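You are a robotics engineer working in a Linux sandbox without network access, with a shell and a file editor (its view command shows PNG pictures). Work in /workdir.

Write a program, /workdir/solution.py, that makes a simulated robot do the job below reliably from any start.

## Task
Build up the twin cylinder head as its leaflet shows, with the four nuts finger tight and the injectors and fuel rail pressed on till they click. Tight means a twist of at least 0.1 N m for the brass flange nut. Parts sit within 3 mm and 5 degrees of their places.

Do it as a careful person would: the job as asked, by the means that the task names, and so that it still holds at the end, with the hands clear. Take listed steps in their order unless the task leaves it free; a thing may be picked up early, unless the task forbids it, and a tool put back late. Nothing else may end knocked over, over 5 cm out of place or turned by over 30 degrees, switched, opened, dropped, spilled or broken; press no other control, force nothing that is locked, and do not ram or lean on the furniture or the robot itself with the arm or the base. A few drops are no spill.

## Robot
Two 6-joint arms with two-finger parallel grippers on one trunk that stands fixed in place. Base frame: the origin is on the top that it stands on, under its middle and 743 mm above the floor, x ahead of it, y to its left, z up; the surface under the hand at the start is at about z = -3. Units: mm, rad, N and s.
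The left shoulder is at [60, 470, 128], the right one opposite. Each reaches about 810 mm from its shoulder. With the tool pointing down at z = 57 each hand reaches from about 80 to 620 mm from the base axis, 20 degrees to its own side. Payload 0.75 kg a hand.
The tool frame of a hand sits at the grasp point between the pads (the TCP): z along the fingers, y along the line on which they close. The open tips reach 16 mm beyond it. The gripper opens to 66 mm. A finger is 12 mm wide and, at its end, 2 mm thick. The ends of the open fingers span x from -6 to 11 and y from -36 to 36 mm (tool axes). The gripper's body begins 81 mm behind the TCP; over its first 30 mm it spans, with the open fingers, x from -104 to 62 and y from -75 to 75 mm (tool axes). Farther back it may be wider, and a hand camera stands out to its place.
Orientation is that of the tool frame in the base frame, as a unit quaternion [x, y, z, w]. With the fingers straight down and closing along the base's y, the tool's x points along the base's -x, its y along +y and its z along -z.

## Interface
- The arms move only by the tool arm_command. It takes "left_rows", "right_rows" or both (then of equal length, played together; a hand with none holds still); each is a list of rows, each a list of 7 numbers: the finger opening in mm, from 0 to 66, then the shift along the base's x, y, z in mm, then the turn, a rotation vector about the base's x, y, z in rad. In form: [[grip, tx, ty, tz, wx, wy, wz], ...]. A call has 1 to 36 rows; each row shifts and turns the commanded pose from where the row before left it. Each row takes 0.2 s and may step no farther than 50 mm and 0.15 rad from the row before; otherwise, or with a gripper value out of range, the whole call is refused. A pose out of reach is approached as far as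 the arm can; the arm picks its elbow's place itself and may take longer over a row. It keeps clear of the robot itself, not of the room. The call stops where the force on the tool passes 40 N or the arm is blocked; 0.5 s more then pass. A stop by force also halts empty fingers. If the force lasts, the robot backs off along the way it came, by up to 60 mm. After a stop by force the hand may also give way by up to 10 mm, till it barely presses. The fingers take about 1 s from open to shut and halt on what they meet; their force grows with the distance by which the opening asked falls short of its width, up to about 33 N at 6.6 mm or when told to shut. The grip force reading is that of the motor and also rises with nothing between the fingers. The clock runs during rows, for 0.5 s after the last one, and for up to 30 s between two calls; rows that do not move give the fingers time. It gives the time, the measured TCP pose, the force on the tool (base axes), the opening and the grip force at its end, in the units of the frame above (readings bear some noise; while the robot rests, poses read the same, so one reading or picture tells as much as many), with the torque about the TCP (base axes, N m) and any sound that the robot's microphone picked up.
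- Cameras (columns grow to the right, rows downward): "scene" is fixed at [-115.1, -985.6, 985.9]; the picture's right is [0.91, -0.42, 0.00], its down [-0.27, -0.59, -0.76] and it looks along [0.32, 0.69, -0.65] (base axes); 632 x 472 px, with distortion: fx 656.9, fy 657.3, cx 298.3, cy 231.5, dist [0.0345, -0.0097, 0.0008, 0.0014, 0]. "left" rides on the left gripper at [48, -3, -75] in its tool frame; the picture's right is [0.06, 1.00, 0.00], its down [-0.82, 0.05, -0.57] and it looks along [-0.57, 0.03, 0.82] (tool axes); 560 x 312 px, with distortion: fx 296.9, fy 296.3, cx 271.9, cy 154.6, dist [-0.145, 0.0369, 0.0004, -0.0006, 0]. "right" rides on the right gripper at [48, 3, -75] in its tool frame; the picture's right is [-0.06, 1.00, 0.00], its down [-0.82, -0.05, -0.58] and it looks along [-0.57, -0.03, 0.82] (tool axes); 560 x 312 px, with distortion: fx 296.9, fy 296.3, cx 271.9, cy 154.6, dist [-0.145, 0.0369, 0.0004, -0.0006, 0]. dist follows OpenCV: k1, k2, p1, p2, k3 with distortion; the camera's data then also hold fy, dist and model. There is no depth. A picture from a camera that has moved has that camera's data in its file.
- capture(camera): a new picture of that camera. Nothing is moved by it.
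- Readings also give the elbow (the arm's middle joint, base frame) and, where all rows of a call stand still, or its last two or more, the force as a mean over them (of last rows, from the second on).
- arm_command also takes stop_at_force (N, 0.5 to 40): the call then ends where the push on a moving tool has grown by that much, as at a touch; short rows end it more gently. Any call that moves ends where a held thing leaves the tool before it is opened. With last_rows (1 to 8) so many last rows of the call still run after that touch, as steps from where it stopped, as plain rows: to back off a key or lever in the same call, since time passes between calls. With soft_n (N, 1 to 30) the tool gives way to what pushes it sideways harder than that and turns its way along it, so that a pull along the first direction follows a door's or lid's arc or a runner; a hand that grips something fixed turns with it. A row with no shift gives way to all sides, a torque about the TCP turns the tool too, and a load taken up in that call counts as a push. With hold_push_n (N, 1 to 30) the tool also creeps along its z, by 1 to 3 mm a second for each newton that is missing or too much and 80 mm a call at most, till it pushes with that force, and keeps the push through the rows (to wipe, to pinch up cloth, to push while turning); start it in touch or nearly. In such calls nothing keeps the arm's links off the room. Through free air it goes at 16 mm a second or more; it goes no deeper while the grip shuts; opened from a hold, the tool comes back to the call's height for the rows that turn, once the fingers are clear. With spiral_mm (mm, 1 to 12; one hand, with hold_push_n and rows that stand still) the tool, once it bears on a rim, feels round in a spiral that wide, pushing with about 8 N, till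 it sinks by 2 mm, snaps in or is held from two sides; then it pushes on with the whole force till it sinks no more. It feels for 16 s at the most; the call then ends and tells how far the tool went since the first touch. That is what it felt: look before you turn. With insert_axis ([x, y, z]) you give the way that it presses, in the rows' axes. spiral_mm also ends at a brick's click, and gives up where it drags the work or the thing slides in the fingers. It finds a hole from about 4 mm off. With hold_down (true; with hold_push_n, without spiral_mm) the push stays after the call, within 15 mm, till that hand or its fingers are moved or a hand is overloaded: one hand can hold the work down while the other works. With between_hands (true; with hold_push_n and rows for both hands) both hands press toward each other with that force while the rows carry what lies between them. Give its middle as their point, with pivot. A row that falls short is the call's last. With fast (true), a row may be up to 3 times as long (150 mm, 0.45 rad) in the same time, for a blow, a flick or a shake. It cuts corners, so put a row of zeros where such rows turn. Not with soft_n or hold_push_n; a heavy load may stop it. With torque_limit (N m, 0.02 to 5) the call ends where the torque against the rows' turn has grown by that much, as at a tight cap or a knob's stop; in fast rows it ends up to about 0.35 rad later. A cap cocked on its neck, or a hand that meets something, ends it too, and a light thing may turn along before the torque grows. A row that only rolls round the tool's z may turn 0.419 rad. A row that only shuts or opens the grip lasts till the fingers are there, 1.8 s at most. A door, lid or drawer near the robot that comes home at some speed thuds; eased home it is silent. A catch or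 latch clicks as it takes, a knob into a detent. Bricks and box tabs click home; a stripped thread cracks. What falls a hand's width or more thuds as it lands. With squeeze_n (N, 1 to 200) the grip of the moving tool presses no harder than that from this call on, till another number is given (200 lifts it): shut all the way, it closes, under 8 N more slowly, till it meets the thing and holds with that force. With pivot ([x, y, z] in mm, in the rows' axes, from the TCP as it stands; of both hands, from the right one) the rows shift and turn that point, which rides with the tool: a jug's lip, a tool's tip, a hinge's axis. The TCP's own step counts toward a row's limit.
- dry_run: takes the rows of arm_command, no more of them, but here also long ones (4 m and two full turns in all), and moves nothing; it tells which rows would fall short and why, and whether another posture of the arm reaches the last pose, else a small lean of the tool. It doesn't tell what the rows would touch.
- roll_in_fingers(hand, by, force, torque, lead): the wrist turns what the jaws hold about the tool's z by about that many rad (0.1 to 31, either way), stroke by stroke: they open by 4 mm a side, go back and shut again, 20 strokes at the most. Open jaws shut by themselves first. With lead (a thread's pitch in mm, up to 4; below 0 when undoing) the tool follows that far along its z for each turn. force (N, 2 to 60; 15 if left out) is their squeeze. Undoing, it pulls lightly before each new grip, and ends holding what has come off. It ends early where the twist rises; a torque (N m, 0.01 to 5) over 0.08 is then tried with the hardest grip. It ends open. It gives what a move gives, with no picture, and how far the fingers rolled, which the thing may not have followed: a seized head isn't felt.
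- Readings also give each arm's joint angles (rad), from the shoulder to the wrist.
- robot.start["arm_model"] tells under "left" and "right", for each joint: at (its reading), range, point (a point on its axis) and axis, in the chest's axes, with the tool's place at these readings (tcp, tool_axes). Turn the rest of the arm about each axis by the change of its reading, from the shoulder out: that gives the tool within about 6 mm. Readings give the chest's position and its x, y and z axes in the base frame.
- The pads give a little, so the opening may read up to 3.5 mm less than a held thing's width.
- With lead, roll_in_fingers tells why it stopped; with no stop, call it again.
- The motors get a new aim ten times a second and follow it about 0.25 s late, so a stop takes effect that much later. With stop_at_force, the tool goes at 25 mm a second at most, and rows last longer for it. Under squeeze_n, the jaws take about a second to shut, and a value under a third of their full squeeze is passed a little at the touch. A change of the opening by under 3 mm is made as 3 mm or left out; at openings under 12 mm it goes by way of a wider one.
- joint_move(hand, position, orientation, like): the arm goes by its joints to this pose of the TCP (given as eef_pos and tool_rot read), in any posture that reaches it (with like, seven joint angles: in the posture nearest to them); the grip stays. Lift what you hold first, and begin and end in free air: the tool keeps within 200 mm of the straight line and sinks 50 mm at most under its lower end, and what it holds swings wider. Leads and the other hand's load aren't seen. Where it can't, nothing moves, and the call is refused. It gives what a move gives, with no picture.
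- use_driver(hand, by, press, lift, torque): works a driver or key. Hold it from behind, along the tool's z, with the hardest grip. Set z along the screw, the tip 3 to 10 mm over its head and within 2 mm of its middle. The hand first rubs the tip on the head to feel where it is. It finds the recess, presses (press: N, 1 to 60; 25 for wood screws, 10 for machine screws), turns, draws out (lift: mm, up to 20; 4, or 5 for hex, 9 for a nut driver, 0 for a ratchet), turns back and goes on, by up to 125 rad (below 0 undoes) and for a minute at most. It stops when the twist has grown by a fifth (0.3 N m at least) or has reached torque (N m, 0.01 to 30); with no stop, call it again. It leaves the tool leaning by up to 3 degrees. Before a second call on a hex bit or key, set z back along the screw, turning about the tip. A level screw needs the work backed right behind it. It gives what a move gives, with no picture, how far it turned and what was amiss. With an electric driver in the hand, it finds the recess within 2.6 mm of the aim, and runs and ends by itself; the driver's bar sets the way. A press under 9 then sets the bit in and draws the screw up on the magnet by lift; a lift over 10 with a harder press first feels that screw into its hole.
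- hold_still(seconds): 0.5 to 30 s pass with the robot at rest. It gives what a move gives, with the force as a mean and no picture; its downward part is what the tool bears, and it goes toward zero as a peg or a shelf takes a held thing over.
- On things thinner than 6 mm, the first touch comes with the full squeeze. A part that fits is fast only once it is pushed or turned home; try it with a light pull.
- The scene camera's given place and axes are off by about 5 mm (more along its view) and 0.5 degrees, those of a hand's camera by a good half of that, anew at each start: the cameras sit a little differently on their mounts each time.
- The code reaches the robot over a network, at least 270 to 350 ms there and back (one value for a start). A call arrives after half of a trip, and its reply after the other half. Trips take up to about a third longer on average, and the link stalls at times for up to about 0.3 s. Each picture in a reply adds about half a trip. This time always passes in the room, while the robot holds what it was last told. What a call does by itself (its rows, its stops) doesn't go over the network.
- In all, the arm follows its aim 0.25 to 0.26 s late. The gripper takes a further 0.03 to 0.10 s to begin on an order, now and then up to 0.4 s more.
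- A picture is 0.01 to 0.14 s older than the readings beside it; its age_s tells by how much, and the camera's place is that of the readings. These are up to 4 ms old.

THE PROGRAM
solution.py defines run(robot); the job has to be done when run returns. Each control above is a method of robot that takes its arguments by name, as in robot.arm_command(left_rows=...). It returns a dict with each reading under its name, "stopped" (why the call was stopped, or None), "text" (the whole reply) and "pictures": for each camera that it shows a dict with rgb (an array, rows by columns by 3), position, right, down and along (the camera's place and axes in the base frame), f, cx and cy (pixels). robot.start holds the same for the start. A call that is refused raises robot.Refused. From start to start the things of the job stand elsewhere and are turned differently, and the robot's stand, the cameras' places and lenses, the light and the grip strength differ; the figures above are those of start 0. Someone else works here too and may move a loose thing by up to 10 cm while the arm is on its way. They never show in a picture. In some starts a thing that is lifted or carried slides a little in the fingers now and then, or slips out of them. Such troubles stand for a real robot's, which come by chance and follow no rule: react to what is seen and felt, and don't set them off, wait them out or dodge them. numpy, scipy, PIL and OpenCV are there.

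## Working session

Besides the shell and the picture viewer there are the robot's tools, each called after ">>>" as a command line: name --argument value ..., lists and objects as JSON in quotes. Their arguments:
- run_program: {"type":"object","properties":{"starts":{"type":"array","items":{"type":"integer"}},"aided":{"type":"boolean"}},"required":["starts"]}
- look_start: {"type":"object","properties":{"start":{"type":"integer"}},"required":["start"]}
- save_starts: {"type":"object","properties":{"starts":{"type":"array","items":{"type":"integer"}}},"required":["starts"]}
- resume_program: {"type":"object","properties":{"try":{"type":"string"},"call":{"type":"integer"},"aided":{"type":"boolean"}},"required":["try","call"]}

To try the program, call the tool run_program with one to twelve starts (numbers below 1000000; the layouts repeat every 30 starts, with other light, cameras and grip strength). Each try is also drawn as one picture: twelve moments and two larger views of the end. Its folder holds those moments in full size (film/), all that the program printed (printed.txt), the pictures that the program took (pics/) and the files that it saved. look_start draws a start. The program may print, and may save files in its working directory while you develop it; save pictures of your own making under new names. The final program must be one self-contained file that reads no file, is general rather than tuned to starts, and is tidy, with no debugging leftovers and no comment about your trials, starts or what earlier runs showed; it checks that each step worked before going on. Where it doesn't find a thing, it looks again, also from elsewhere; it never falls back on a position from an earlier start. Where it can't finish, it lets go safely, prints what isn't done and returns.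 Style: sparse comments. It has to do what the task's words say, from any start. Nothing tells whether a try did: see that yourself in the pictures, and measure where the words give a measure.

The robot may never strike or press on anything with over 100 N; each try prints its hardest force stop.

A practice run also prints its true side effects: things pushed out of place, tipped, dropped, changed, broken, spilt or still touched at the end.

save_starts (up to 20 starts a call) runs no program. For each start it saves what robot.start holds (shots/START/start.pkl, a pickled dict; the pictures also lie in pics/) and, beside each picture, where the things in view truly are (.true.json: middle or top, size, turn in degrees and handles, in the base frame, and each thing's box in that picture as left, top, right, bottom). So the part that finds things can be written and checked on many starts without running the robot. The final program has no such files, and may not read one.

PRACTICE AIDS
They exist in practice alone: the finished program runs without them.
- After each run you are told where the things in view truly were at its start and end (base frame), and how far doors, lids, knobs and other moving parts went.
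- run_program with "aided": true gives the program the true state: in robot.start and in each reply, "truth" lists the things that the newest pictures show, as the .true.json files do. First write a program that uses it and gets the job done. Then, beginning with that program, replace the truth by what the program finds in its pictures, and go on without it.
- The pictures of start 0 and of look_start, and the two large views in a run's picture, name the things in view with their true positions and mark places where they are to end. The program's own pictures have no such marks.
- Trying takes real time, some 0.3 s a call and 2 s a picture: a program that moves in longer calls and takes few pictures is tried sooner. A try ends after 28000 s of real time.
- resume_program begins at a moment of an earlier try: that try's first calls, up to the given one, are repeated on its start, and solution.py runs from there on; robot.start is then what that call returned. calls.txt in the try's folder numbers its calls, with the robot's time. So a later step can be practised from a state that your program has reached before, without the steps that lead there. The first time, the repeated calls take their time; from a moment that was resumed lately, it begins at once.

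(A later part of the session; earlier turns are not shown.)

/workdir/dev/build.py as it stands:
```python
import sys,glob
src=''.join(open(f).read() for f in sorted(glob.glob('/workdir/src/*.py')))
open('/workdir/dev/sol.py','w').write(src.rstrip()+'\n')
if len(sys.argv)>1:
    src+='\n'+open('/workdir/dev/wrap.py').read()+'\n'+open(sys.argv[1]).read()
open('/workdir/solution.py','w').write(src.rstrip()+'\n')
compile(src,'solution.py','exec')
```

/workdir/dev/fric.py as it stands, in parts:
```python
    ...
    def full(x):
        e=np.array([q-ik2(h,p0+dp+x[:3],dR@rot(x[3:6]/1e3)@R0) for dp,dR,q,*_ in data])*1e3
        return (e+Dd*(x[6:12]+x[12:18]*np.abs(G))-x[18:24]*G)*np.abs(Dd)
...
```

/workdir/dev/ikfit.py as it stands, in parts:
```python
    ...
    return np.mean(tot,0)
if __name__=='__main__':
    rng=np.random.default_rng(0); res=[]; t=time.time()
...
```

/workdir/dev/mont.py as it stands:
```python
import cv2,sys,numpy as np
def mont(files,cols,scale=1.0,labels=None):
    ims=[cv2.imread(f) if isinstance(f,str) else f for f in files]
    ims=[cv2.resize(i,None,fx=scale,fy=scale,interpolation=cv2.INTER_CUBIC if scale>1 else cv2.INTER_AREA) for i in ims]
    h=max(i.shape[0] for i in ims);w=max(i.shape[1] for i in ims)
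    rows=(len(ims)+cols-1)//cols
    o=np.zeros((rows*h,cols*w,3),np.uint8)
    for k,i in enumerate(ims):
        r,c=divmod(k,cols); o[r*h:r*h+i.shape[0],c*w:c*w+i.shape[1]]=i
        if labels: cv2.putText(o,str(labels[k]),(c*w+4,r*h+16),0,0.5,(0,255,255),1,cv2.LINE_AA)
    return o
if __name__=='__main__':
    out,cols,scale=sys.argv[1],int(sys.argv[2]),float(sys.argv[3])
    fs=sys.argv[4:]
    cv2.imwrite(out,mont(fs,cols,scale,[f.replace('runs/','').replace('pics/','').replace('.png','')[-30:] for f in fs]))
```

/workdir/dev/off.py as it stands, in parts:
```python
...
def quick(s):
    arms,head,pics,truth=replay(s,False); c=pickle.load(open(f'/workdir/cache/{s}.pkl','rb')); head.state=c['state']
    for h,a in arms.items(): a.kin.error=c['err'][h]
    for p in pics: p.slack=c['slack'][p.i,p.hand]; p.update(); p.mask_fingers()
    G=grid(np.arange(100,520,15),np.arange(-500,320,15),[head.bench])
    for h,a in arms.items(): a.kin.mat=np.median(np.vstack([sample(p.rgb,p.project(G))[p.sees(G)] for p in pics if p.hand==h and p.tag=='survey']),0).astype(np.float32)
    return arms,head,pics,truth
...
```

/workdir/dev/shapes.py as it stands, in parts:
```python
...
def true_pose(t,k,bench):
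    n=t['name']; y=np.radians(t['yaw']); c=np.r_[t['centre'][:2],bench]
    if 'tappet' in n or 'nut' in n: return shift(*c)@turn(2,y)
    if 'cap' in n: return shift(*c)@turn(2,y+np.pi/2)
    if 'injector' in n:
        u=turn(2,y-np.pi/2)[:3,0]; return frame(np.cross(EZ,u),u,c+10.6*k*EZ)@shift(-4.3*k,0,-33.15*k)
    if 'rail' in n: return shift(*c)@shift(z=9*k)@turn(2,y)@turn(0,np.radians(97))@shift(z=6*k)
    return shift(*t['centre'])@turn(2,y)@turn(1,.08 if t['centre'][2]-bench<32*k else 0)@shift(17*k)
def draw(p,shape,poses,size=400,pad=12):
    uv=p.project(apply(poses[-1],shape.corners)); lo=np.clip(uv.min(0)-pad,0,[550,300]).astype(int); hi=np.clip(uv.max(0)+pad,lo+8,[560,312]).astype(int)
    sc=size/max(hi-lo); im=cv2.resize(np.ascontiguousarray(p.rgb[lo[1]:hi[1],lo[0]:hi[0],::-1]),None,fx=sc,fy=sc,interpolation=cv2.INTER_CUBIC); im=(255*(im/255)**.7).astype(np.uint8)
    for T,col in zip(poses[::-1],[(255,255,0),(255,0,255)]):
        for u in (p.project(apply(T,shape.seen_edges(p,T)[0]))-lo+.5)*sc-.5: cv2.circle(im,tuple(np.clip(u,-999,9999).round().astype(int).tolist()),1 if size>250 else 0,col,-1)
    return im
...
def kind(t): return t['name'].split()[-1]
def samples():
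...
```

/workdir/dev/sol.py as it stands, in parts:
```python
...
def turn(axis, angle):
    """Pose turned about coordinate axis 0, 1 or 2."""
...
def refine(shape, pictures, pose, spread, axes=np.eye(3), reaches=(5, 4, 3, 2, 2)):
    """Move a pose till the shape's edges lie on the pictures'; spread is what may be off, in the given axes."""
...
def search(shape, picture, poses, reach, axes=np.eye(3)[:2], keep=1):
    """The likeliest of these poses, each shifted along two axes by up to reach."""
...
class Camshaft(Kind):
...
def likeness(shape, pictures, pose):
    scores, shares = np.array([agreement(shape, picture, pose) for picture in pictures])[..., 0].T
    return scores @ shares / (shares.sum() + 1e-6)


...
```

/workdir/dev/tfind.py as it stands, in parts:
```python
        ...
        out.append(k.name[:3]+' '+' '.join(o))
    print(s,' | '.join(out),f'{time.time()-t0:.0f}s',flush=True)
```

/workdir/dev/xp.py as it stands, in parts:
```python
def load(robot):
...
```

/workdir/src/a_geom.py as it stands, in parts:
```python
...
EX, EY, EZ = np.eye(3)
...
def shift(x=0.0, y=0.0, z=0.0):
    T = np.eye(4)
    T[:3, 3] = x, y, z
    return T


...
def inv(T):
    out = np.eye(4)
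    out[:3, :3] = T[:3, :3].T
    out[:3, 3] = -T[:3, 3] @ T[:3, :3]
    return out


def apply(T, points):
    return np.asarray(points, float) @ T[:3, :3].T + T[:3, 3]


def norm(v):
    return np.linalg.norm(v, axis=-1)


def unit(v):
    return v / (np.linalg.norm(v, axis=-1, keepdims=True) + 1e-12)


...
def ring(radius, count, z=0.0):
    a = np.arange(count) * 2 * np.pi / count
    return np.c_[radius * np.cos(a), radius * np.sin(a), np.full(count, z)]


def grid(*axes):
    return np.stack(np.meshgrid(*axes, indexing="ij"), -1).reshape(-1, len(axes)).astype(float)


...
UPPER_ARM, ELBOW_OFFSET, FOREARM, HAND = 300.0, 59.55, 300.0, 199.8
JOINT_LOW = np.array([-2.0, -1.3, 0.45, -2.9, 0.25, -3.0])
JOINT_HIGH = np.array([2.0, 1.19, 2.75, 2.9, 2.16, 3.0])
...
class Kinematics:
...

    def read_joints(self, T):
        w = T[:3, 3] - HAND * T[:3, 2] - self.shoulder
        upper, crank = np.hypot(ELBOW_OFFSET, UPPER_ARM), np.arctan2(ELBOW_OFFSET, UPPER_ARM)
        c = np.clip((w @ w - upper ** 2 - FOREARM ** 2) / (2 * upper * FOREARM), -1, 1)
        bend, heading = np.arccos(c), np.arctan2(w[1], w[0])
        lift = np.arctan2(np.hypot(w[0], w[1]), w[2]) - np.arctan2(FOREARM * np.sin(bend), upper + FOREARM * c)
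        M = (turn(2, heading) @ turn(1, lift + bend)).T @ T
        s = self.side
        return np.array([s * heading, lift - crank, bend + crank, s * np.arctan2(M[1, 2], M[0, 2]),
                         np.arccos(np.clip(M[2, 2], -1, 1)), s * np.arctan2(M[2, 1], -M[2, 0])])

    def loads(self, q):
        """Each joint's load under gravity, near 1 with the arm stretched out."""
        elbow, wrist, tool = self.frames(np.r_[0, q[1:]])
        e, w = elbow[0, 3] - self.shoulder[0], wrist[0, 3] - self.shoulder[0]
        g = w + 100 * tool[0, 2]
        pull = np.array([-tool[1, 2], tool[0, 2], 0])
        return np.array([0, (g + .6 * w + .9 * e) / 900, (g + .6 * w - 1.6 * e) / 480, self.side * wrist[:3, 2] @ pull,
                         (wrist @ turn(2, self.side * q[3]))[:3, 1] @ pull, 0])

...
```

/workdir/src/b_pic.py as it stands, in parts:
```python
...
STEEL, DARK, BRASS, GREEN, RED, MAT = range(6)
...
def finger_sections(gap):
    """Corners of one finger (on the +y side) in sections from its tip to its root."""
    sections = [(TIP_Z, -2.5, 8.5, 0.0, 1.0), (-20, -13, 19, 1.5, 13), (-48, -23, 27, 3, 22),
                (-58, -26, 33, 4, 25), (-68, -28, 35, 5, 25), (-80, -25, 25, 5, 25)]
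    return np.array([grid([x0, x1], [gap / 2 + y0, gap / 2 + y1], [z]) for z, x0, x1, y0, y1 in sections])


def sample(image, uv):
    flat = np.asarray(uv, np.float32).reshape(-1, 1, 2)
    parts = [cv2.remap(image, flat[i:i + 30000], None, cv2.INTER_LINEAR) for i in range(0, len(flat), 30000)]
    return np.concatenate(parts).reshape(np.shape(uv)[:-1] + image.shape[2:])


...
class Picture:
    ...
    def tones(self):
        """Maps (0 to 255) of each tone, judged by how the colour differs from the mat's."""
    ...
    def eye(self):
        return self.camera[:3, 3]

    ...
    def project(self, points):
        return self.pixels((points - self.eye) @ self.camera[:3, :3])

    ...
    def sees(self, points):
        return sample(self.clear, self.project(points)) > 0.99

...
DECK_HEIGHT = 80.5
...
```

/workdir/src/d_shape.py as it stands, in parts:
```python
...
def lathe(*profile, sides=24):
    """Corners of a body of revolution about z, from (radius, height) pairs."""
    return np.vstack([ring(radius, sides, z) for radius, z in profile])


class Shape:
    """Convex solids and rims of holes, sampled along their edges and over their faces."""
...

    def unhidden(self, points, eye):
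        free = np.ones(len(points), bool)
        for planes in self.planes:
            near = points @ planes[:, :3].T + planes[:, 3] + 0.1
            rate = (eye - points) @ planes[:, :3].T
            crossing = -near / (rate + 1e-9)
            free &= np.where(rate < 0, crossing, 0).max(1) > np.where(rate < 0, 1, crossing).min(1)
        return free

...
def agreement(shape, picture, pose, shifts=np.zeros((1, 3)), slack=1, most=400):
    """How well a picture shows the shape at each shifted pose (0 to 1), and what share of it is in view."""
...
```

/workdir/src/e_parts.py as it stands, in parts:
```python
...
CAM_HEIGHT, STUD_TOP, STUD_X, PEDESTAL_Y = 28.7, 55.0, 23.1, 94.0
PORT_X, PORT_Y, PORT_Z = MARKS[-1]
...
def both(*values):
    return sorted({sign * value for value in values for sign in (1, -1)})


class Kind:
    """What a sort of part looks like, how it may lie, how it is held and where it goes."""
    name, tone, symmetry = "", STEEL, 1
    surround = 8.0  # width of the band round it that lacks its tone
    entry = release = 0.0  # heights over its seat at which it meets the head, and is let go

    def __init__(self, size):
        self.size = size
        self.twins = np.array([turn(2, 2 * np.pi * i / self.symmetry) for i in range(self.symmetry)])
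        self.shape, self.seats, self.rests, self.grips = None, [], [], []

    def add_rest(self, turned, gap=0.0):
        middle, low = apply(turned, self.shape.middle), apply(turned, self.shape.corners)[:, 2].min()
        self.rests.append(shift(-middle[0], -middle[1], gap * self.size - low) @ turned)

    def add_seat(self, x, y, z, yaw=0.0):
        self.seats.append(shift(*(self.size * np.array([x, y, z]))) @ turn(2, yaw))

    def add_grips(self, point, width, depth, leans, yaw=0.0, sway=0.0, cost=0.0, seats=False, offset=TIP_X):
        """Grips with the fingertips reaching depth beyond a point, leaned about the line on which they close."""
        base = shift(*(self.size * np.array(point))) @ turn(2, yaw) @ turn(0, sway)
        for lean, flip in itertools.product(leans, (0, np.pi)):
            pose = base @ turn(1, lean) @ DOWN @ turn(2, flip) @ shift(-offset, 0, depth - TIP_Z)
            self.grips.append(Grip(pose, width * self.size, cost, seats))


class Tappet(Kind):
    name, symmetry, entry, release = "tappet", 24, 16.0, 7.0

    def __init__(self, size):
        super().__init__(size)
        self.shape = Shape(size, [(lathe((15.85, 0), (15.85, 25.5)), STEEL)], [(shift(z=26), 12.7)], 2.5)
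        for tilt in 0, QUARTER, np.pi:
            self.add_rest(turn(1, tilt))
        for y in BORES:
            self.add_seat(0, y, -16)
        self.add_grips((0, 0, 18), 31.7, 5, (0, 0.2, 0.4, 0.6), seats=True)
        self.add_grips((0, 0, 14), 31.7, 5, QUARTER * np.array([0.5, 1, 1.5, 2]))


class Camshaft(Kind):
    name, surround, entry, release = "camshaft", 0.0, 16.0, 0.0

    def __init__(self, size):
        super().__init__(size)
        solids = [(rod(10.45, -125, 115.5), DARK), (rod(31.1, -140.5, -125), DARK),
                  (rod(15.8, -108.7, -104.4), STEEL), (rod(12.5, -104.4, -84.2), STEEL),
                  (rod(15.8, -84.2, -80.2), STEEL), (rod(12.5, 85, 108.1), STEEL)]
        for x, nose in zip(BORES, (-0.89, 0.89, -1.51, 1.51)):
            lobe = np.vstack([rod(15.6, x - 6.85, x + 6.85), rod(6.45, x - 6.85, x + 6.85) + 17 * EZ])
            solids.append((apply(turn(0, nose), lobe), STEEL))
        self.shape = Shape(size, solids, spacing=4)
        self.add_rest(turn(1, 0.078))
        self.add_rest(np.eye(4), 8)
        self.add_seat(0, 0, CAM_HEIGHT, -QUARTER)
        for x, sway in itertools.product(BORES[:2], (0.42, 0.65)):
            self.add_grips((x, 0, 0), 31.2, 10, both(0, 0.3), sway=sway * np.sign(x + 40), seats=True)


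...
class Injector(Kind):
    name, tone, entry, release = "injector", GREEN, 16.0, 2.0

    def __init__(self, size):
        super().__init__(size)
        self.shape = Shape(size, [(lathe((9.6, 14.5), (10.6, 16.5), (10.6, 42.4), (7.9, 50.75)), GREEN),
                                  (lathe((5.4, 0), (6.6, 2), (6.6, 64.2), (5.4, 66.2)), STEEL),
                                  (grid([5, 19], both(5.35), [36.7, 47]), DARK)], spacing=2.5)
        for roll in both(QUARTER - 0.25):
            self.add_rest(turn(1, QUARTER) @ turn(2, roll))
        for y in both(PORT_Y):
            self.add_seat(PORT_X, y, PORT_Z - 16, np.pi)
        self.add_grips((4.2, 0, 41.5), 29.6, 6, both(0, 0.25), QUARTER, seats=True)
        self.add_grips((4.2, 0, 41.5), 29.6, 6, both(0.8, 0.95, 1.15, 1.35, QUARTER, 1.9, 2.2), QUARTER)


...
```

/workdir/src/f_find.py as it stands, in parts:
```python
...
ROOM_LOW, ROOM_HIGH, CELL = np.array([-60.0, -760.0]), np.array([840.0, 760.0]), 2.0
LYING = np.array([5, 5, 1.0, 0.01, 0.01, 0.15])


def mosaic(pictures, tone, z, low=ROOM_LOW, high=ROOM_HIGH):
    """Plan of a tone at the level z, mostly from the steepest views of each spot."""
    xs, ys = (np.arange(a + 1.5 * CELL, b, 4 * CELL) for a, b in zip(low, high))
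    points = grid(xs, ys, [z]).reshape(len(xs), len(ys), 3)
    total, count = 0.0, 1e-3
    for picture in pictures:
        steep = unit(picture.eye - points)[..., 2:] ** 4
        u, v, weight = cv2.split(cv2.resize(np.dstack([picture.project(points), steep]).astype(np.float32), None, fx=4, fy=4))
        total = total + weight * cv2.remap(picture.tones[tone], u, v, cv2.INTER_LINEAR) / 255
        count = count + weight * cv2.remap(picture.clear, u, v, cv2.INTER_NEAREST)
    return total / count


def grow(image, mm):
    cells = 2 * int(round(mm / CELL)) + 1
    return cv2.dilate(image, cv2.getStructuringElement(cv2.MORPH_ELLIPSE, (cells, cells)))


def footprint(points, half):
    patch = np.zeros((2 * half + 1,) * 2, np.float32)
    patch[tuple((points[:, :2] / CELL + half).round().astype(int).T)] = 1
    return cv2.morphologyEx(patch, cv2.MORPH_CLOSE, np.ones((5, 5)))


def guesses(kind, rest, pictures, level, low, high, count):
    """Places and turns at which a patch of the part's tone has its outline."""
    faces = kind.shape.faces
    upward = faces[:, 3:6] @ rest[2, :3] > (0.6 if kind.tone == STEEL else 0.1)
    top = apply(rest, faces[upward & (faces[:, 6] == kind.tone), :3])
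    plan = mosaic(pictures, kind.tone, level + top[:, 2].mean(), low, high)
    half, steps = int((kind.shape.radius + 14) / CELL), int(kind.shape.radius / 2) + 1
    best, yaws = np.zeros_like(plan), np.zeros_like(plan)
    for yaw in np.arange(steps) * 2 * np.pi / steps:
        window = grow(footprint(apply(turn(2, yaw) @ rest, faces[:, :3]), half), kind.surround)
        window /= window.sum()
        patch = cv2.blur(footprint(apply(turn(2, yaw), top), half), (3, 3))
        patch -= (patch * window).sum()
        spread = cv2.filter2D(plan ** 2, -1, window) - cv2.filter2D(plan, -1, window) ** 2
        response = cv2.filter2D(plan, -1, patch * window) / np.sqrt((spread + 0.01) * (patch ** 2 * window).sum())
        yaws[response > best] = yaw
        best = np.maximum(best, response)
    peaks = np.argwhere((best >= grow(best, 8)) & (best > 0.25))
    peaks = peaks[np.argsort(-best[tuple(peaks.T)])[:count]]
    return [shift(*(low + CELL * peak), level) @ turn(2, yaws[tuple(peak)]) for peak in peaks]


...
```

View /workdir/v/a.jpg

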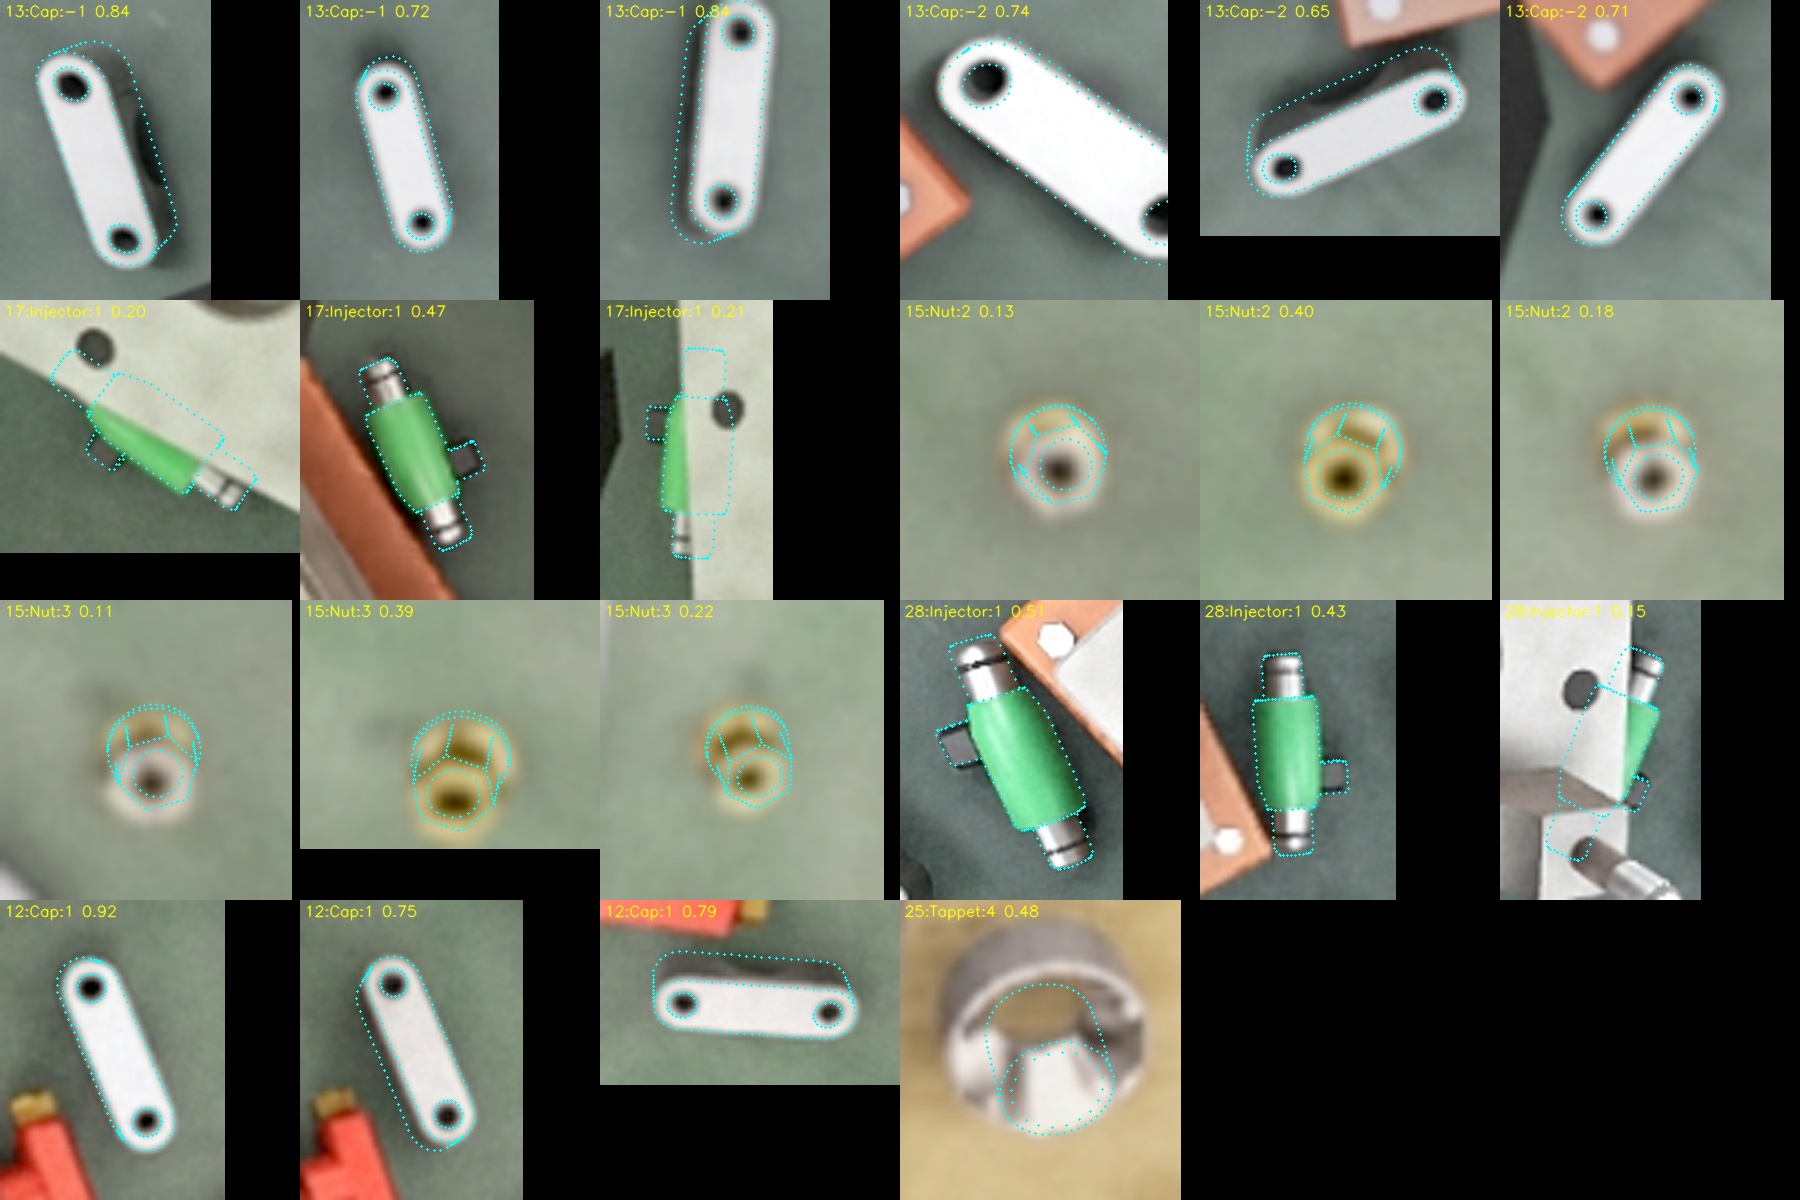

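```bash
cd /workdir/dev && rm -f /tmp/samples.pkl && cat > /tmp/r.py <<'EOF'
import sys; sys.path.insert(0,'/workdir/dev')
from shapes import *
S=[x for x in samples() if kind(x[2])=='camshaft' and x[1].tag=='near']; ims=[];lab=[]
for s,p,t,k,b in S:
    K=Camshaft(k); T=true_pose(t,k,b); out=[]
    for r in (-.36,-.18,0,.18,.36):
        P=search(K.shape,p,[T@turn(0,r)],14)[0]
        for _ in range(2): P=refine(K.shape,[p],P,[5,5,3,.2,.03,.05],P[:3,:3])
        out.append((likeness(K.shape,[p],P),P))
    sc,P=max(out,key=lambda o:o[0])
    print(s,t['tilt'],' '.join(f'{np.degrees(np.arctan2(P[2,1],P[2,2])):4.0f}:{sc:.2f}' for sc,P in out),f'| z {(P[2,3]-b)/k:.1f} pitch {np.degrees(-P[2,0]):.1f}')
    if t['tilt']: ims.append(draw(p,K.shape,[P],330)); lab.append(s)
cv2.imwrite('/workdir/v/a.jpg',mont(ims[:16],8,1,lab))
EOF
python3 /tmp/r.py
```

```text
0 9   -8:0.56   -7:0.56   -7:0.57   -6:0.53    3:0.42 | z 22.1 pitch 4.4
1 0   -2:0.59    0:0.56    1:0.54    1:0.52   16:0.44 | z 40.6 pitch -0.3
6 13  -14:0.37  -13:0.38  -12:0.39  -10:0.35   19:0.26 | z 22.4 pitch 4.7
8 0   -6:0.47   -0:0.59    0:0.58    2:0.57   13:0.55 | z 40.5 pitch -0.1
9 0   -2:0.59    0:0.57    1:0.54    1:0.55    3:0.57 | z 40.4 pitch -0.2
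10 0   -2:0.60    1:0.54    1:0.54    2:0.55   15:0.50 | z 40.5 pitch -0.5
11 0  -13:0.48  -11:0.48    1:0.55    1:0.57   14:0.46 | z 40.1 pitch -0.4
15 12  -10:0.54   -9:0.51   -9:0.52   -4:0.54   20:0.44 | z 25.8 pitch 5.5
16 0   -3:0.56    1:0.58    1:0.56    2:0.58   15:0.49 | z 40.6 pitch -0.4
17 0   -2:0.55   -0:0.53    1:0.56    2:0.52   15:0.48 | z 40.8 pitch -0.0
18 0   -2:0.59   -0:0.57    0:0.58    1:0.55    5:0.63 | z 40.3 pitch -0.1
19 13  -10:0.48   -9:0.44   -9:0.45   -4:0.46   13:0.38 | z 26.1 pitch 5.5
20 0   -5:0.46    2:0.52    2:0.55    2:0.54    3:0.56 | z 40.9 pitch -0.2
22 10   -8:0.56   -8:0.57   -7:0.60   -6:0.57   20:0.42 | z 22.9 pitch 3.8
23 8    4:0.66    7:0.67    7:0.66    7:0.66    8:0.66 | z 26.5 pitch 3.1
24 0   -3:0.52   -0:0.54    1:0.53    2:0.55   15:0.47 | z 40.7 pitch -0.3
25 0   -2:0.60    0:0.58    1:0.59    1:0.55    2:0.53 | z 40.7 pitch 0.2
27 0   -2:0.57   -0:0.58   -0:0.57    0:0.56   15:0.44 | z 41.3 pitch -0.6
28 8  -22:0.38   -2:0.46    4:0.48    5:0.49    5:0.51 | z 23.9 pitch 5.4
```

View /workdir/v/a.jpg

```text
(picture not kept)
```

```bash
cd /workdir && ls runs/018_start17/film | head -20; python3 dev/mont.py v/a.jpg 2 1.3 start0/pics/000_scene.png runs/018_start19/pics/*scene.png 2>&1 | head -3; ls runs/018_start19/pics/*scene.png
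```

```text
00_0s.png
01_22s.png
02_41s.png
03_65s.png
04_84s.png
05_105s.png
06_125s.png
07_159s.png
08_189s.png
09_240s.png
10_278s.png
11_319s.png
runs/018_start19/pics/000_scene.png
```

View /workdir/v/a.jpg

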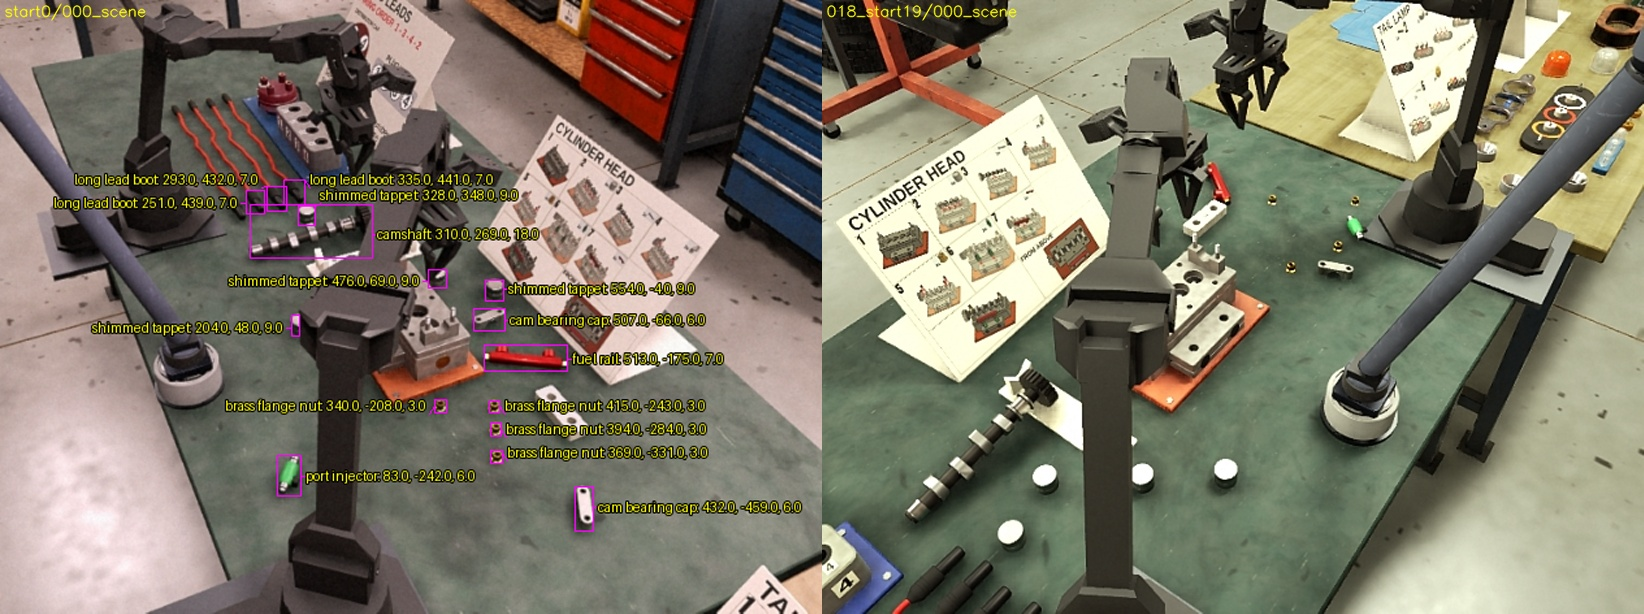

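```bash
cd /workdir && python3 - <<'EOF'
p='/workdir/src/a_geom.py'; s=open(p).read()
old=s[s.index("    def read_joints"):s.index("    def loads")]
s=s.replace(old,'''    def read_joints(self, T):
        """Joint readings for one pose as read, or for many."""
        x, y, z = np.moveaxis(T[..., :3, 3] - HAND * T[..., :3, 2] - self.shoulder, -1, 0)
        upper, crank = np.hypot(ELBOW_OFFSET, UPPER_ARM), np.arctan2(ELBOW_OFFSET, UPPER_ARM)
        c = np.clip((x * x + y * y + z * z - upper ** 2 - FOREARM ** 2) / (2 * upper * FOREARM), -1, 1)
        bend, heading = np.arccos(c), np.arctan2(y, x)
        lift = np.arctan2(np.hypot(x, y), z) - np.arctan2(FOREARM * np.sin(bend), upper + FOREARM * c)
        M = Rotation.from_euler("zy", -np.stack([heading, lift + bend], -1)).as_matrix() @ T[..., :3, :3]
        s = self.side
        return np.stack([s * heading, lift - crank, bend + crank, s * np.arctan2(M[..., 1, 2], M[..., 0, 2]),
                         np.arccos(np.clip(M[..., 2, 2], -1, 1)), s * np.arctan2(M[..., 2, 1], -M[..., 2, 0])], -1)

    def strain(self, T):
        """How awkward each of these true poses is; infinite where it is out of reach."""
        q = self.read_joints(T) - self.error[self.joint_rows]
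        room = (np.minimum(q - JOINT_LOW, JOINT_HIGH - q) / [0.3, 0.1, 0.3, 1.2, 0.3, 0.3]).min(-1)
        return np.where(room > 0.1, 3 * np.maximum(1 - room, 0) ** 2, np.inf)

''')
open(p,'w').write(s)

p='/workdir/src/d_shape.py'; s=open(p).read()
s=s.replace('''    def unhidden(self''','''    def heights(self, pose, xy):
        """Height of the shape's top over each spot."""
        top = np.full(len(xy), -np.inf)
        for planes in self.planes:
            planes = planes @ inv(pose)
            z, upper = -(xy @ planes[:, :2].T + planes[:, 3]) / (planes[:, 2] + 1e-9), planes[:, 2] > -1e-9
            high = z[:, upper].min(1)
            top = np.where(high > z[:, ~upper].max(1), np.maximum(top, high), top)
        return top

    def unhidden(self''')
open(p,'w').write(s)

p='/workdir/src/e_parts.py'; s=open(p).read()
s=s.replace('''class Kind:''','''def head_shape(size):
    solids = [grid(both(49.4), both(111), [-67, 0]), grid([-95.4, -49], both(69), [-67, PORT_Z]),
              grid([-103, 69], both(133), [-DECK_HEIGHT, -67])]
    for y in both(PEDESTAL_Y):
        solids.append(grid(both(31), [y - 8.3, y + 8.3], [0, CAM_HEIGHT]))
        solids += [lathe((4, CAM_HEIGHT), (4, STUD_TOP), sides=8) + [x, y, 0] for x in both(STUD_X)]
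    return Shape(size, [(solid, STEEL) for solid in solids], spacing=8)


class Kind:''')
open(p,'w').write(s)

p='/workdir/src/f_find.py'; s=open(p).read()
s=s[:s.index("def guesses")]+'''def likeness(shape, picture, pose):
    return agreement(shape, picture, pose)[0][0]


def locate(kind, picture, poses, reach, spread=None, axes=None, across=(0, 1)):
    """Likeness and pose of the best fit near any of these poses."""
    fits = []
    for pose in search(kind.shape, picture, poses, reach, (np.eye(3) if axes is None else axes).T[list(across)], 2):
        for _ in range(2):
            pose = refine(kind.shape, [picture], pose, kind.lying if spread is None else spread,
                          kind.level_axes(pose) if axes is None else axes)
        fits.append((likeness(kind.shape, picture, pose), pose))
    return max(fits, key=lambda fit: fit[0])


class Survey:
    """Pictures of the bench, and what can be found in them."""

    def __init__(self, head, pictures):
        self.head, self.pictures, self.casting = head, pictures, head_shape(head.size)
        self.bare = (mosaic(pictures, MAT, head.bench) > 0.3).astype(np.uint8)
        self.on_mat = cv2.blur(self.bare.astype(np.float32), (45, 45)) > 0.08

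    def guesses(self, kind, rest, level, count):
        """Places and turns at which a patch of the part's tone has its outline."""
        faces = kind.shape.faces
        upward = faces[:, 3:6] @ rest[2, :3] > (0.6 if kind.tone == STEEL else 0.1)
        top = apply(rest, faces[upward & (faces[:, 6] == kind.tone), :3])
        plan = mosaic(self.pictures, kind.tone, level + top[:, 2].mean())
        half, steps = int((kind.shape.radius + 14) / CELL), int(kind.shape.radius / 2) + 1
        best, yaws = np.zeros_like(plan), np.zeros_like(plan)
        for yaw in np.arange(steps) * 2 * np.pi / steps:
            window = grow(footprint(apply(turn(2, yaw) @ rest, faces[:, :3]), half), kind.surround)
            window /= window.sum()
            patch = cv2.blur(footprint(apply(turn(2, yaw), top), half), (3, 3))
            patch -= (patch * window).sum()
            spread = cv2.filter2D(plan ** 2, -1, window) - cv2.filter2D(plan, -1, window) ** 2
            response = cv2.filter2D(plan, -1, patch * window) / np.sqrt((spread + 0.01) * (patch ** 2 * window).sum())
            yaws[response > best] = yaw
            best = np.maximum(best, response)
        peaks = np.argwhere((best >= grow(best, 8)) & (best > 0.25) & self.on_mat)
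        peaks = peaks[np.argsort(-best[tuple(peaks.T)])[:count]]
        return [shift(*(ROOM_LOW + CELL * peak), level) @ turn(2, yaws[tuple(peak)]) for peak in peaks]

    def witnesses(self, shape, pose, count=3):
        """The pictures with the fullest, nearest and steepest view of a shape."""
        points = apply(pose, shape.faces[::len(shape.faces) // 30 + 1, :3])
        middle, back, merits = points.mean(0), inv(self.head.pose), []
        for picture in self.pictures:
            seen = picture.sees(points)
            if seen.any():
                seen &= self.casting.unhidden(apply(back, points + 2 * EZ), apply(back, picture.eye))
            merits.append(seen.mean() ** 4 * (picture.eye[2] - middle[2]) ** 2 / norm(picture.eye - middle) ** 3)
        return [self.pictures[i] for i in np.argsort(merits)[::-1][:count] if merits[i] > 0.3 * max(merits)]

    def find(self, kind, rests):
        """Likeness and pose of all that looks like this sort of part, the best first."""
        found, shape = [], kind.shape
        yaws = (np.array([[0], [np.pi]]) + np.array([-1, 0, 1]) * 5 / shape.radius).ravel()
        for rest in rests:
            for guess in self.guesses(kind, rest, self.head.bench, len(kind.seats) + 4):
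                fits = [locate(kind, view, [guess @ turn(2, yaw) @ rest for yaw in yaws], 8 + shape.radius / 5)
                        for view in self.witnesses(shape, guess @ rest)]
                fits.sort(key=lambda fit: -fit[0])
                if fits:
                    found.append((np.mean([score for score, _ in fits[:2]]), fits[0][1]))
        distinct = []
        for score, pose in sorted(found, key=lambda fit: -fit[0]):
            if all(norm(apply(pose, shape.middle) - apply(other, shape.middle)) > 14 for _, other in distinct):
                distinct.append((score, pose))
        return distinct


'''
s=s.replace("LYING = np.array([5, 5, 1.0, 0.01, 0.01, 0.15])\n","").replace(", low=ROOM_LOW, high=ROOM_HIGH):","):").replace("zip(low, high)","zip(ROOM_LOW, ROOM_HIGH)")
s=s.replace('''        steep = unit(picture.eye - points)[..., 2:] ** 4
        u, v, weight = cv2.split(cv2.resize(np.dstack([picture.project(points), steep]).astype(np.float32), None, fx=4, fy=4))
''','''        coarse = np.dstack([picture.project(points), unit(picture.eye - points)[..., 2] ** 4])
        u, v, weight = cv2.split(cv2.resize(coarse.astype(np.float32), None, fx=4, fy=4))
''')
open(p,'w').write(s)

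p='/workdir/src/e_parts.py'; s=open(p).read()
s=s.replace('''    entry = release = 0.0  #''','''    long_axis = 0
    lying = (4, 4, 0.7, 0.007, 0.007, 0.1)  # how far a guess of its pose on the bench may be off
    entry = release = 0.0  #''')
s=s.replace('''    def add_rest(self''','''    def level_axes(self, pose):
        """Axes along the part, across it and up."""
        way = pose[:3, self.long_axis]
        return turn(2, np.arctan2(way[1], way[0]))[:3, :3]

    def add_rest(self''')
s=s.replace('''"camshaft", 0.0, 16.0, 0.0
''','''"camshaft", 0.0, 16.0, 0.0
    lying = (4, 4, 3, 0.2, 0.03, 0.05)
''').replace('''    name, tone, entry, release = "injector", GREEN, 16.0, 2.0
''','''    name, tone, long_axis, entry, release = "injector", GREEN, 2, 16.0, 2.0
    lying = (4, 4, 0.7, 0.07, 0.007, 0.1)
''').replace('''"tappet", 24, 16.0, 7.0
''','''"tappet", 24, 16.0, 7.0
''')
open(p,'w').write(s)
EOF
cat > src/g_room.py <<'EOF'
# ---------------------------------------------------------------- keeping clear, and planning moves

HOVER, PLAY = 55.0, 6.0
BLOCKED, RESTAGING = 60.0, 7.0
BODY = np.vstack([grid(both(0, 25), np.linspace(-75, 75, 7), [-81, -110]), grid([-36, 26], both(35), [-135, -160]),
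                  grid([-92, -60], both(21), [-88, -150]), grid([-118], both(21), [-110, -150]),
                  grid([44, 62], both(10), [-72, -95]), ring(42, 8, -185), ring(42, 8, -225)])
Move = collections.namedtuple("Move", "cost arm grip source target seats")


def finger_points(gap):
    corners = finger_sections(gap)[:4]
    corners = np.concatenate([np.linspace(*corners[:2], 5), np.linspace(*corners[1:3], 3)[1:], corners[3:]])
    points = np.concatenate([corners, (corners[:, :2] + corners[:, 2:]) / 2], 1).reshape(-1, 3)
    return np.vstack([points, points * [1, -1, 1]])


def cells(points):
    index = np.rint((np.clip(points[..., :2], ROOM_LOW, ROOM_HIGH - CELL) - ROOM_LOW) / CELL).astype(np.int32)
    return index[..., 0], index[..., 1]


def scatter(poses, points):
    return points @ poses[:, :3, :3].transpose(0, 2, 1) + poses[:, None, :3, 3]


class Part:
    def __init__(self, kind, pose):
        self.kind, self.pose, self.seat = kind, pose, None

    @property
    def middle(self):
        return apply(self.pose, self.kind.shape.middle)


class Room:
    """Height maps: of what is surely there, and of what may be there as no picture shows the mat behind it."""

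    def __init__(self, survey, parts, shoulders):
        self.bench, self.bare = survey.head.bench, survey.bare
        self.xy = ROOM_LOW + CELL * np.stack(np.indices(self.bare.shape), -1)
        self.carved = self.carve(survey.pictures)
        self.fixed = np.full(self.bare.shape, self.bench, np.float32)
        self.draw(self.fixed, survey.casting, survey.head.pose)
        for radius, height in (47, 60), (22, 600):
            self.fixed[norm(self.xy) < radius] = height
        for shoulder in shoulders:
            self.fixed[np.abs(self.xy - shoulder[:2] + [20, 0]).__truediv__([130, 110]).max(2) < 1] = self.bench + 10
            for radius, height in (100, 30), (72, 85), (55, 400):
                self.fixed[norm(self.xy - shoulder[:2]) < radius] = height
        self.update(parts)
        self.carved[(grow(self.sure, 10) > self.bench + 1) & (self.carved < 70)] = self.bench
        self.carved[grow(self.fixed, 14) > self.bench + 1] = self.bench
        self.update(parts)

    def carve(self, pictures):
        spots = self.xy[::2, ::2].reshape(-1, 2)
        heights = np.where(self.bare[::2, ::2].ravel(), 0, 300).astype(np.float32)
        for level, picture in itertools.product((12, 25, 40, 60, 85, 115, 150, 200, 250), pictures):
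            unsure = np.flatnonzero(heights > level)
            above = picture.eye[2] - self.bench
            if above > level + 20:
                behind = picture.eye[:2] + (spots[unsure] - picture.eye[:2]) * above / (above - level)
                mat = sample(picture.tones[MAT], picture.project(np.c_[behind, np.full(len(behind), self.bench)]))
                heights[unsure[(mat > 250) & (self.bare[cells(behind)] > 0)]] = level
        return self.bench + heights.reshape(self.bare[::2, ::2].shape).repeat(2, 0).repeat(2, 1)

    def draw(self, heights, shape, pose):
        rows, columns = cells(apply(pose, shape.corners))
        box = np.s_[rows.min():rows.max() + 1, columns.min():columns.max() + 1]
        top = shape.heights(pose, self.xy[box].reshape(-1, 2))
        heights[box] = np.maximum(heights[box], top.reshape(heights[box].shape))

    def update(self, parts):
        self.sure = self.fixed.copy()
        for part in parts:
            self.draw(self.sure, part.kind.shape, part.pose)
        maybe = np.maximum(self.sure, self.carved).astype(np.float32)
        firm = np.maximum(self.sure, -grow(-maybe, 24) - 50)
        self.near = grow(maybe, 14)
        self.finger_limits = [(firm + 0.5, BLOCKED), (grow(firm, 2), 3), (grow(maybe, 2), 1), (grow(maybe, 6), 0.5)]
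        self.body_limits = [(grow(firm, 6) + 3, BLOCKED), (maybe, 10), (self.near + 8, 3), (grow(maybe, 30) + 16, 0.7)]

    @staticmethod
    def crowding(poses, points, limits):
        """A cost for each pose that grows as these points come near anything."""
        points = scatter(poses.astype(np.float32), points.astype(np.float32))
        at = cells(points)
        return sum(cost * (points[..., 2] < heights[at]).sum(1) ** 0.25 for heights, cost in limits)

    def way_cost(self, poses, load):
        """The same for a way through the air with the fingers open or round a load."""
        return (self.crowding(poses, BODY, self.body_limits) + self.crowding(poses, load, self.body_limits)).sum()

    def stages(self, kind, near):
        """Poses at which a part can be put down for a while: close to it, between the arms and before each."""
        spots = grid(np.arange(100, 500, 25), np.arange(-400, 401, 25))
        taken = (grow(1 - self.bare, 14) > 0) | (self.near > self.bench + 1)
        outline = kind.shape.faces[::len(kind.shape.faces) // 60 + 1, :3]
        stages = []
        for rest in kind.rests[:kind.bench_rests]:
            span = 2 * np.pi / (kind.symmetry if abs(rest[2, 2]) > 0.9 else 1)
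            for yaw in np.arange(0, span - 0.01, np.pi / 6):
                poses = np.tile(shift(z=self.bench) @ turn(2, yaw) @ rest, (len(spots), 1, 1))
                poses[:, :2, 3] += spots
                poses = poses[~taken[cells(scatter(poses, outline))].any(1)]
                for anchor in [near[:2], *grid([110, 160], both(0, 50, 100)), *grid([230, 330, 430], both(220, 330))]:
                    stages += list(poses[np.argsort(norm(poses[:, :2, 3] - anchor))[:1]])
        return stages

    def grasp_costs(self, arms, kind, poses, rise):
        """The cost of holding a part at each pose, by arm, grip, pose and twin."""
        costs = np.full((len(arms), len(kind.grips), len(poses) * len(kind.twins)), np.inf)
        turned = (np.array(poses)[:, None] @ kind.twins).reshape(-1, 4, 4)
        for g, grip in enumerate(kind.grips):
            tools = turned @ grip.pose
            some = np.flatnonzero(tools[:, 2, 3] - 85 * tools[:, 2, 2] > self.bench + 30)
            some = some[tools[some, 2, 2] < 0.2]
            if not len(some):
                continue
            tools = tools[some]
            backed = tools @ shift(z=-HOVER)
            cost = (grip.cost + 2.5 * np.arccos(np.clip(-tools[:, 2, 2], -1, 1))
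                    + self.crowding(tools, finger_points(grip.width + 2 * PLAY), self.finger_limits)
                    + np.maximum(*(self.crowding(T, BODY, self.body_limits) for T in (tools, backed))))
            for a, arm in enumerate(arms):
                costs[a, g, some] = cost + np.max([arm.kin.strain(T) for T in (tools, shift(z=rise) @ tools)], 0)
        return costs.reshape(len(arms), len(kind.grips), len(poses), -1)

    def plan(self, arms, part, goals, perches, doubts):
        """The first move of the best way to bring a part to one of the goals, regripping it where needed."""
        kind = part.kind
        picks = self.grasp_costs(arms, kind, [part.pose], 30)[:, :, 0] + doubts
        places = self.grasp_costs(arms, kind, goals, kind.entry - kind.release + 6)
        places[:, [not grip.seats for grip in kind.grips]] = np.inf
        targets, ahead = list(goals), np.zeros(len(goals))
        if (picks.min(2) + places.min((2, 3))).min() > picks.min() + places.min() + RESTAGING:
            stages = self.stages(kind, part.middle) + perches
            places = np.concatenate([places, self.grasp_costs(arms, kind, stages, 30)], 2)
            holds = places.min(3)
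            detour = RESTAGING + np.array([norm(stage[:3, 3] - part.middle) for stage in stages]) / 500
            targets, ahead = targets + stages, np.r_[ahead, np.full(len(stages), np.inf)]
            for _ in range(4):
                onward = (holds + (holds + ahead).min(2, keepdims=True)).min((0, 1))
                ahead[len(goals):] = onward[len(goals):] + detour
        total = picks.min(2)[..., None] + places.min(3) + ahead
        a, g, t = np.unravel_index(total.argmin(), total.shape)
        return Move(total.min(), arms[a], kind.grips[g], part.pose @ kind.twins[picks[a, g].argmin()],
                    targets[t] @ kind.twins[places[a, g, t].argmin()], t < len(goals))


EOF
sed -i 's/self.fixed\[np.abs(self.xy - shoulder\[:2\] + \[20, 0\]).__truediv__(\[130, 110\]).max(2) < 1\]/self.fixed[(np.abs(self.xy - shoulder[:2] + [20, 0]) < [130, 110]).all(2)]/' src/g_room.py
sed -i 's/^    long_axis = 0$/    long_axis, bench_rests = 0, 3/; s/    name, surround, entry, release = "camshaft", 0.0, 16.0, 0.0/    name, surround, bench_rests, entry, release = "camshaft", 0.0, 1, 16.0, 0.0/' src/e_parts.py
python3 dev/build.py; cat > dev/tplan.py <<'EOF'
from off import *
import time
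KINDS=[Tappet,Camshaft,Cap,Nut,Injector,Rail]
def world(s):
    f=f'/tmp/world{s}.pkl'
    arms,head,pics,truth=quick(s); arms=list(arms.values()); sv=Survey(head,[p for p in pics if p.tag in('start','survey','cal')]); kinds=[K(head.size) for K in KINDS]
    if not os.path.exists(f):
        pickle.dump([sv.find(k,k.rests[:2 if isinstance(k,(Camshaft,Injector)) else 1]) for k in kinds],open(f,'wb'))
    F=pickle.load(open(f,'rb')); parts=[Part(k,T) for k,x in zip(kinds,F) for _,T in x[:len(k.seats)]]
    return arms,head,sv,kinds,parts,F,Room(sv,parts,[a.kin.shoulder for a in arms])
if __name__=='__main__':
  for s in eval(sys.argv[1]):
    arms,head,sv,kinds,parts,F,room=world(s); t0=time.time(); out=[]
    for k,x in zip(kinds,F):
        n=len(k.seats); o=[f'{k.name[:3]}[{int(100*x[n-1][0])}/{int(100*x[n][0]) if len(x)>n else 0}]']
        for seat in (k.seats[::-1] if k.name=='injector' else k.seats):
            G=head.pose@seat; goals=[shift(z=k.release)@G]; per=[G@turn(2,y) for y in np.arange(1,12)*np.pi/6] if k.name=='injector' else []
            txt=''
            for it in range(4):
                ms=[]
                for p in parts:
                    if p.kind is k and p.seat is None: room.update([q for q in parts if q is not p]); ms.append((room.plan(arms,p,goals,per,0),p))
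                m,p=min(ms,key=lambda m:m[0].cost); p.pose=m.target
                txt+=m.arm.hand[0].upper()+(f'{m.cost:.0f}' if it==0 else '')
                if m.seats: break
            p.seat=1; o.append(txt)
        out.append(' '.join(o))
    print(s,' | '.join(out),f'{time.time()-t0:.0f}s',flush=True)
EOF
cd dev; export OMP_NUM_THREADS=1 OPENBLAS_NUM_THREADS=1; timeout 570 python3 tplan.py "range(0,8,2)" > /tmp/o1 2>&1 & timeout 570 python3 tplan.py "range(1,8,2)" > /tmp/o2 2>&1; wait; cat /tmp/o1 /tmp/o2
```

```text
0 tap[57/23] R0 L4 L1 R8 | cam[51/40] L70 | cap[92/26] R0 R27L | nut[44/25] R0 R0 R8L R10L | inj[44/11] R123R R123R | fue[59/28] R7 3s
2 tap[55/25] L0 L0 L1 L7 | cam[42/28] L17 | cap[94/41] R2 L67 | nut[46/18] R0 R0 R7L R7L | inj[51/0] L218L R263L | fue[54/24] R18L 3s
4 tap[56/18] L1 L1 L1 L1 | cam[49/37] L18 | cap[90/32] R0 R10L | nut[41/17] R0 R2 L1 R11L | inj[50/0] L112L R109R | fue[55/28] R6 3s
6 tap[56/24] L3 L2 L1 L0 | cam[46/28] R9 | cap[88/39] R0 R104 | nut[54/28] R0 R0 R8L R11L | inj[54/0] R180L R234R | fue[47/25] R18R 3s
1 tap[61/21] L0 L0 L1 L1 | cam[62/46] L71 | cap[94/28] R0 L2 | nut[52/20] R0 R0 L5 R7L | inj[46/0] R105L R303RL | fue[45/31] R6 3s
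3 tap[54/30] L2 L1 L0 R3 | cam[19/8] L13 | cap[90/39] R0 L0 | nut[39/21] R0 R0 L0 R10L | inj[50/0] R105R L200R | fue[54/21] R13 3s
5 tap[60/23] L1 L0 L0 L3 | cam[43/25] L100 | cap[85/38] R2 R14L | nut[52/23] R0 R0 L1 R10L | inj[49/0] R104L R312RL | fue[65/22] R14 3s
7 tap[61/18] L0 L1 L3 R4 | cam[48/24] L12 | cap[88/36] R4 R14L | nut[52/25] R0 R0 L0 L29L | inj[51/0] R104L R104R | fue[55/24] R10 3s
```

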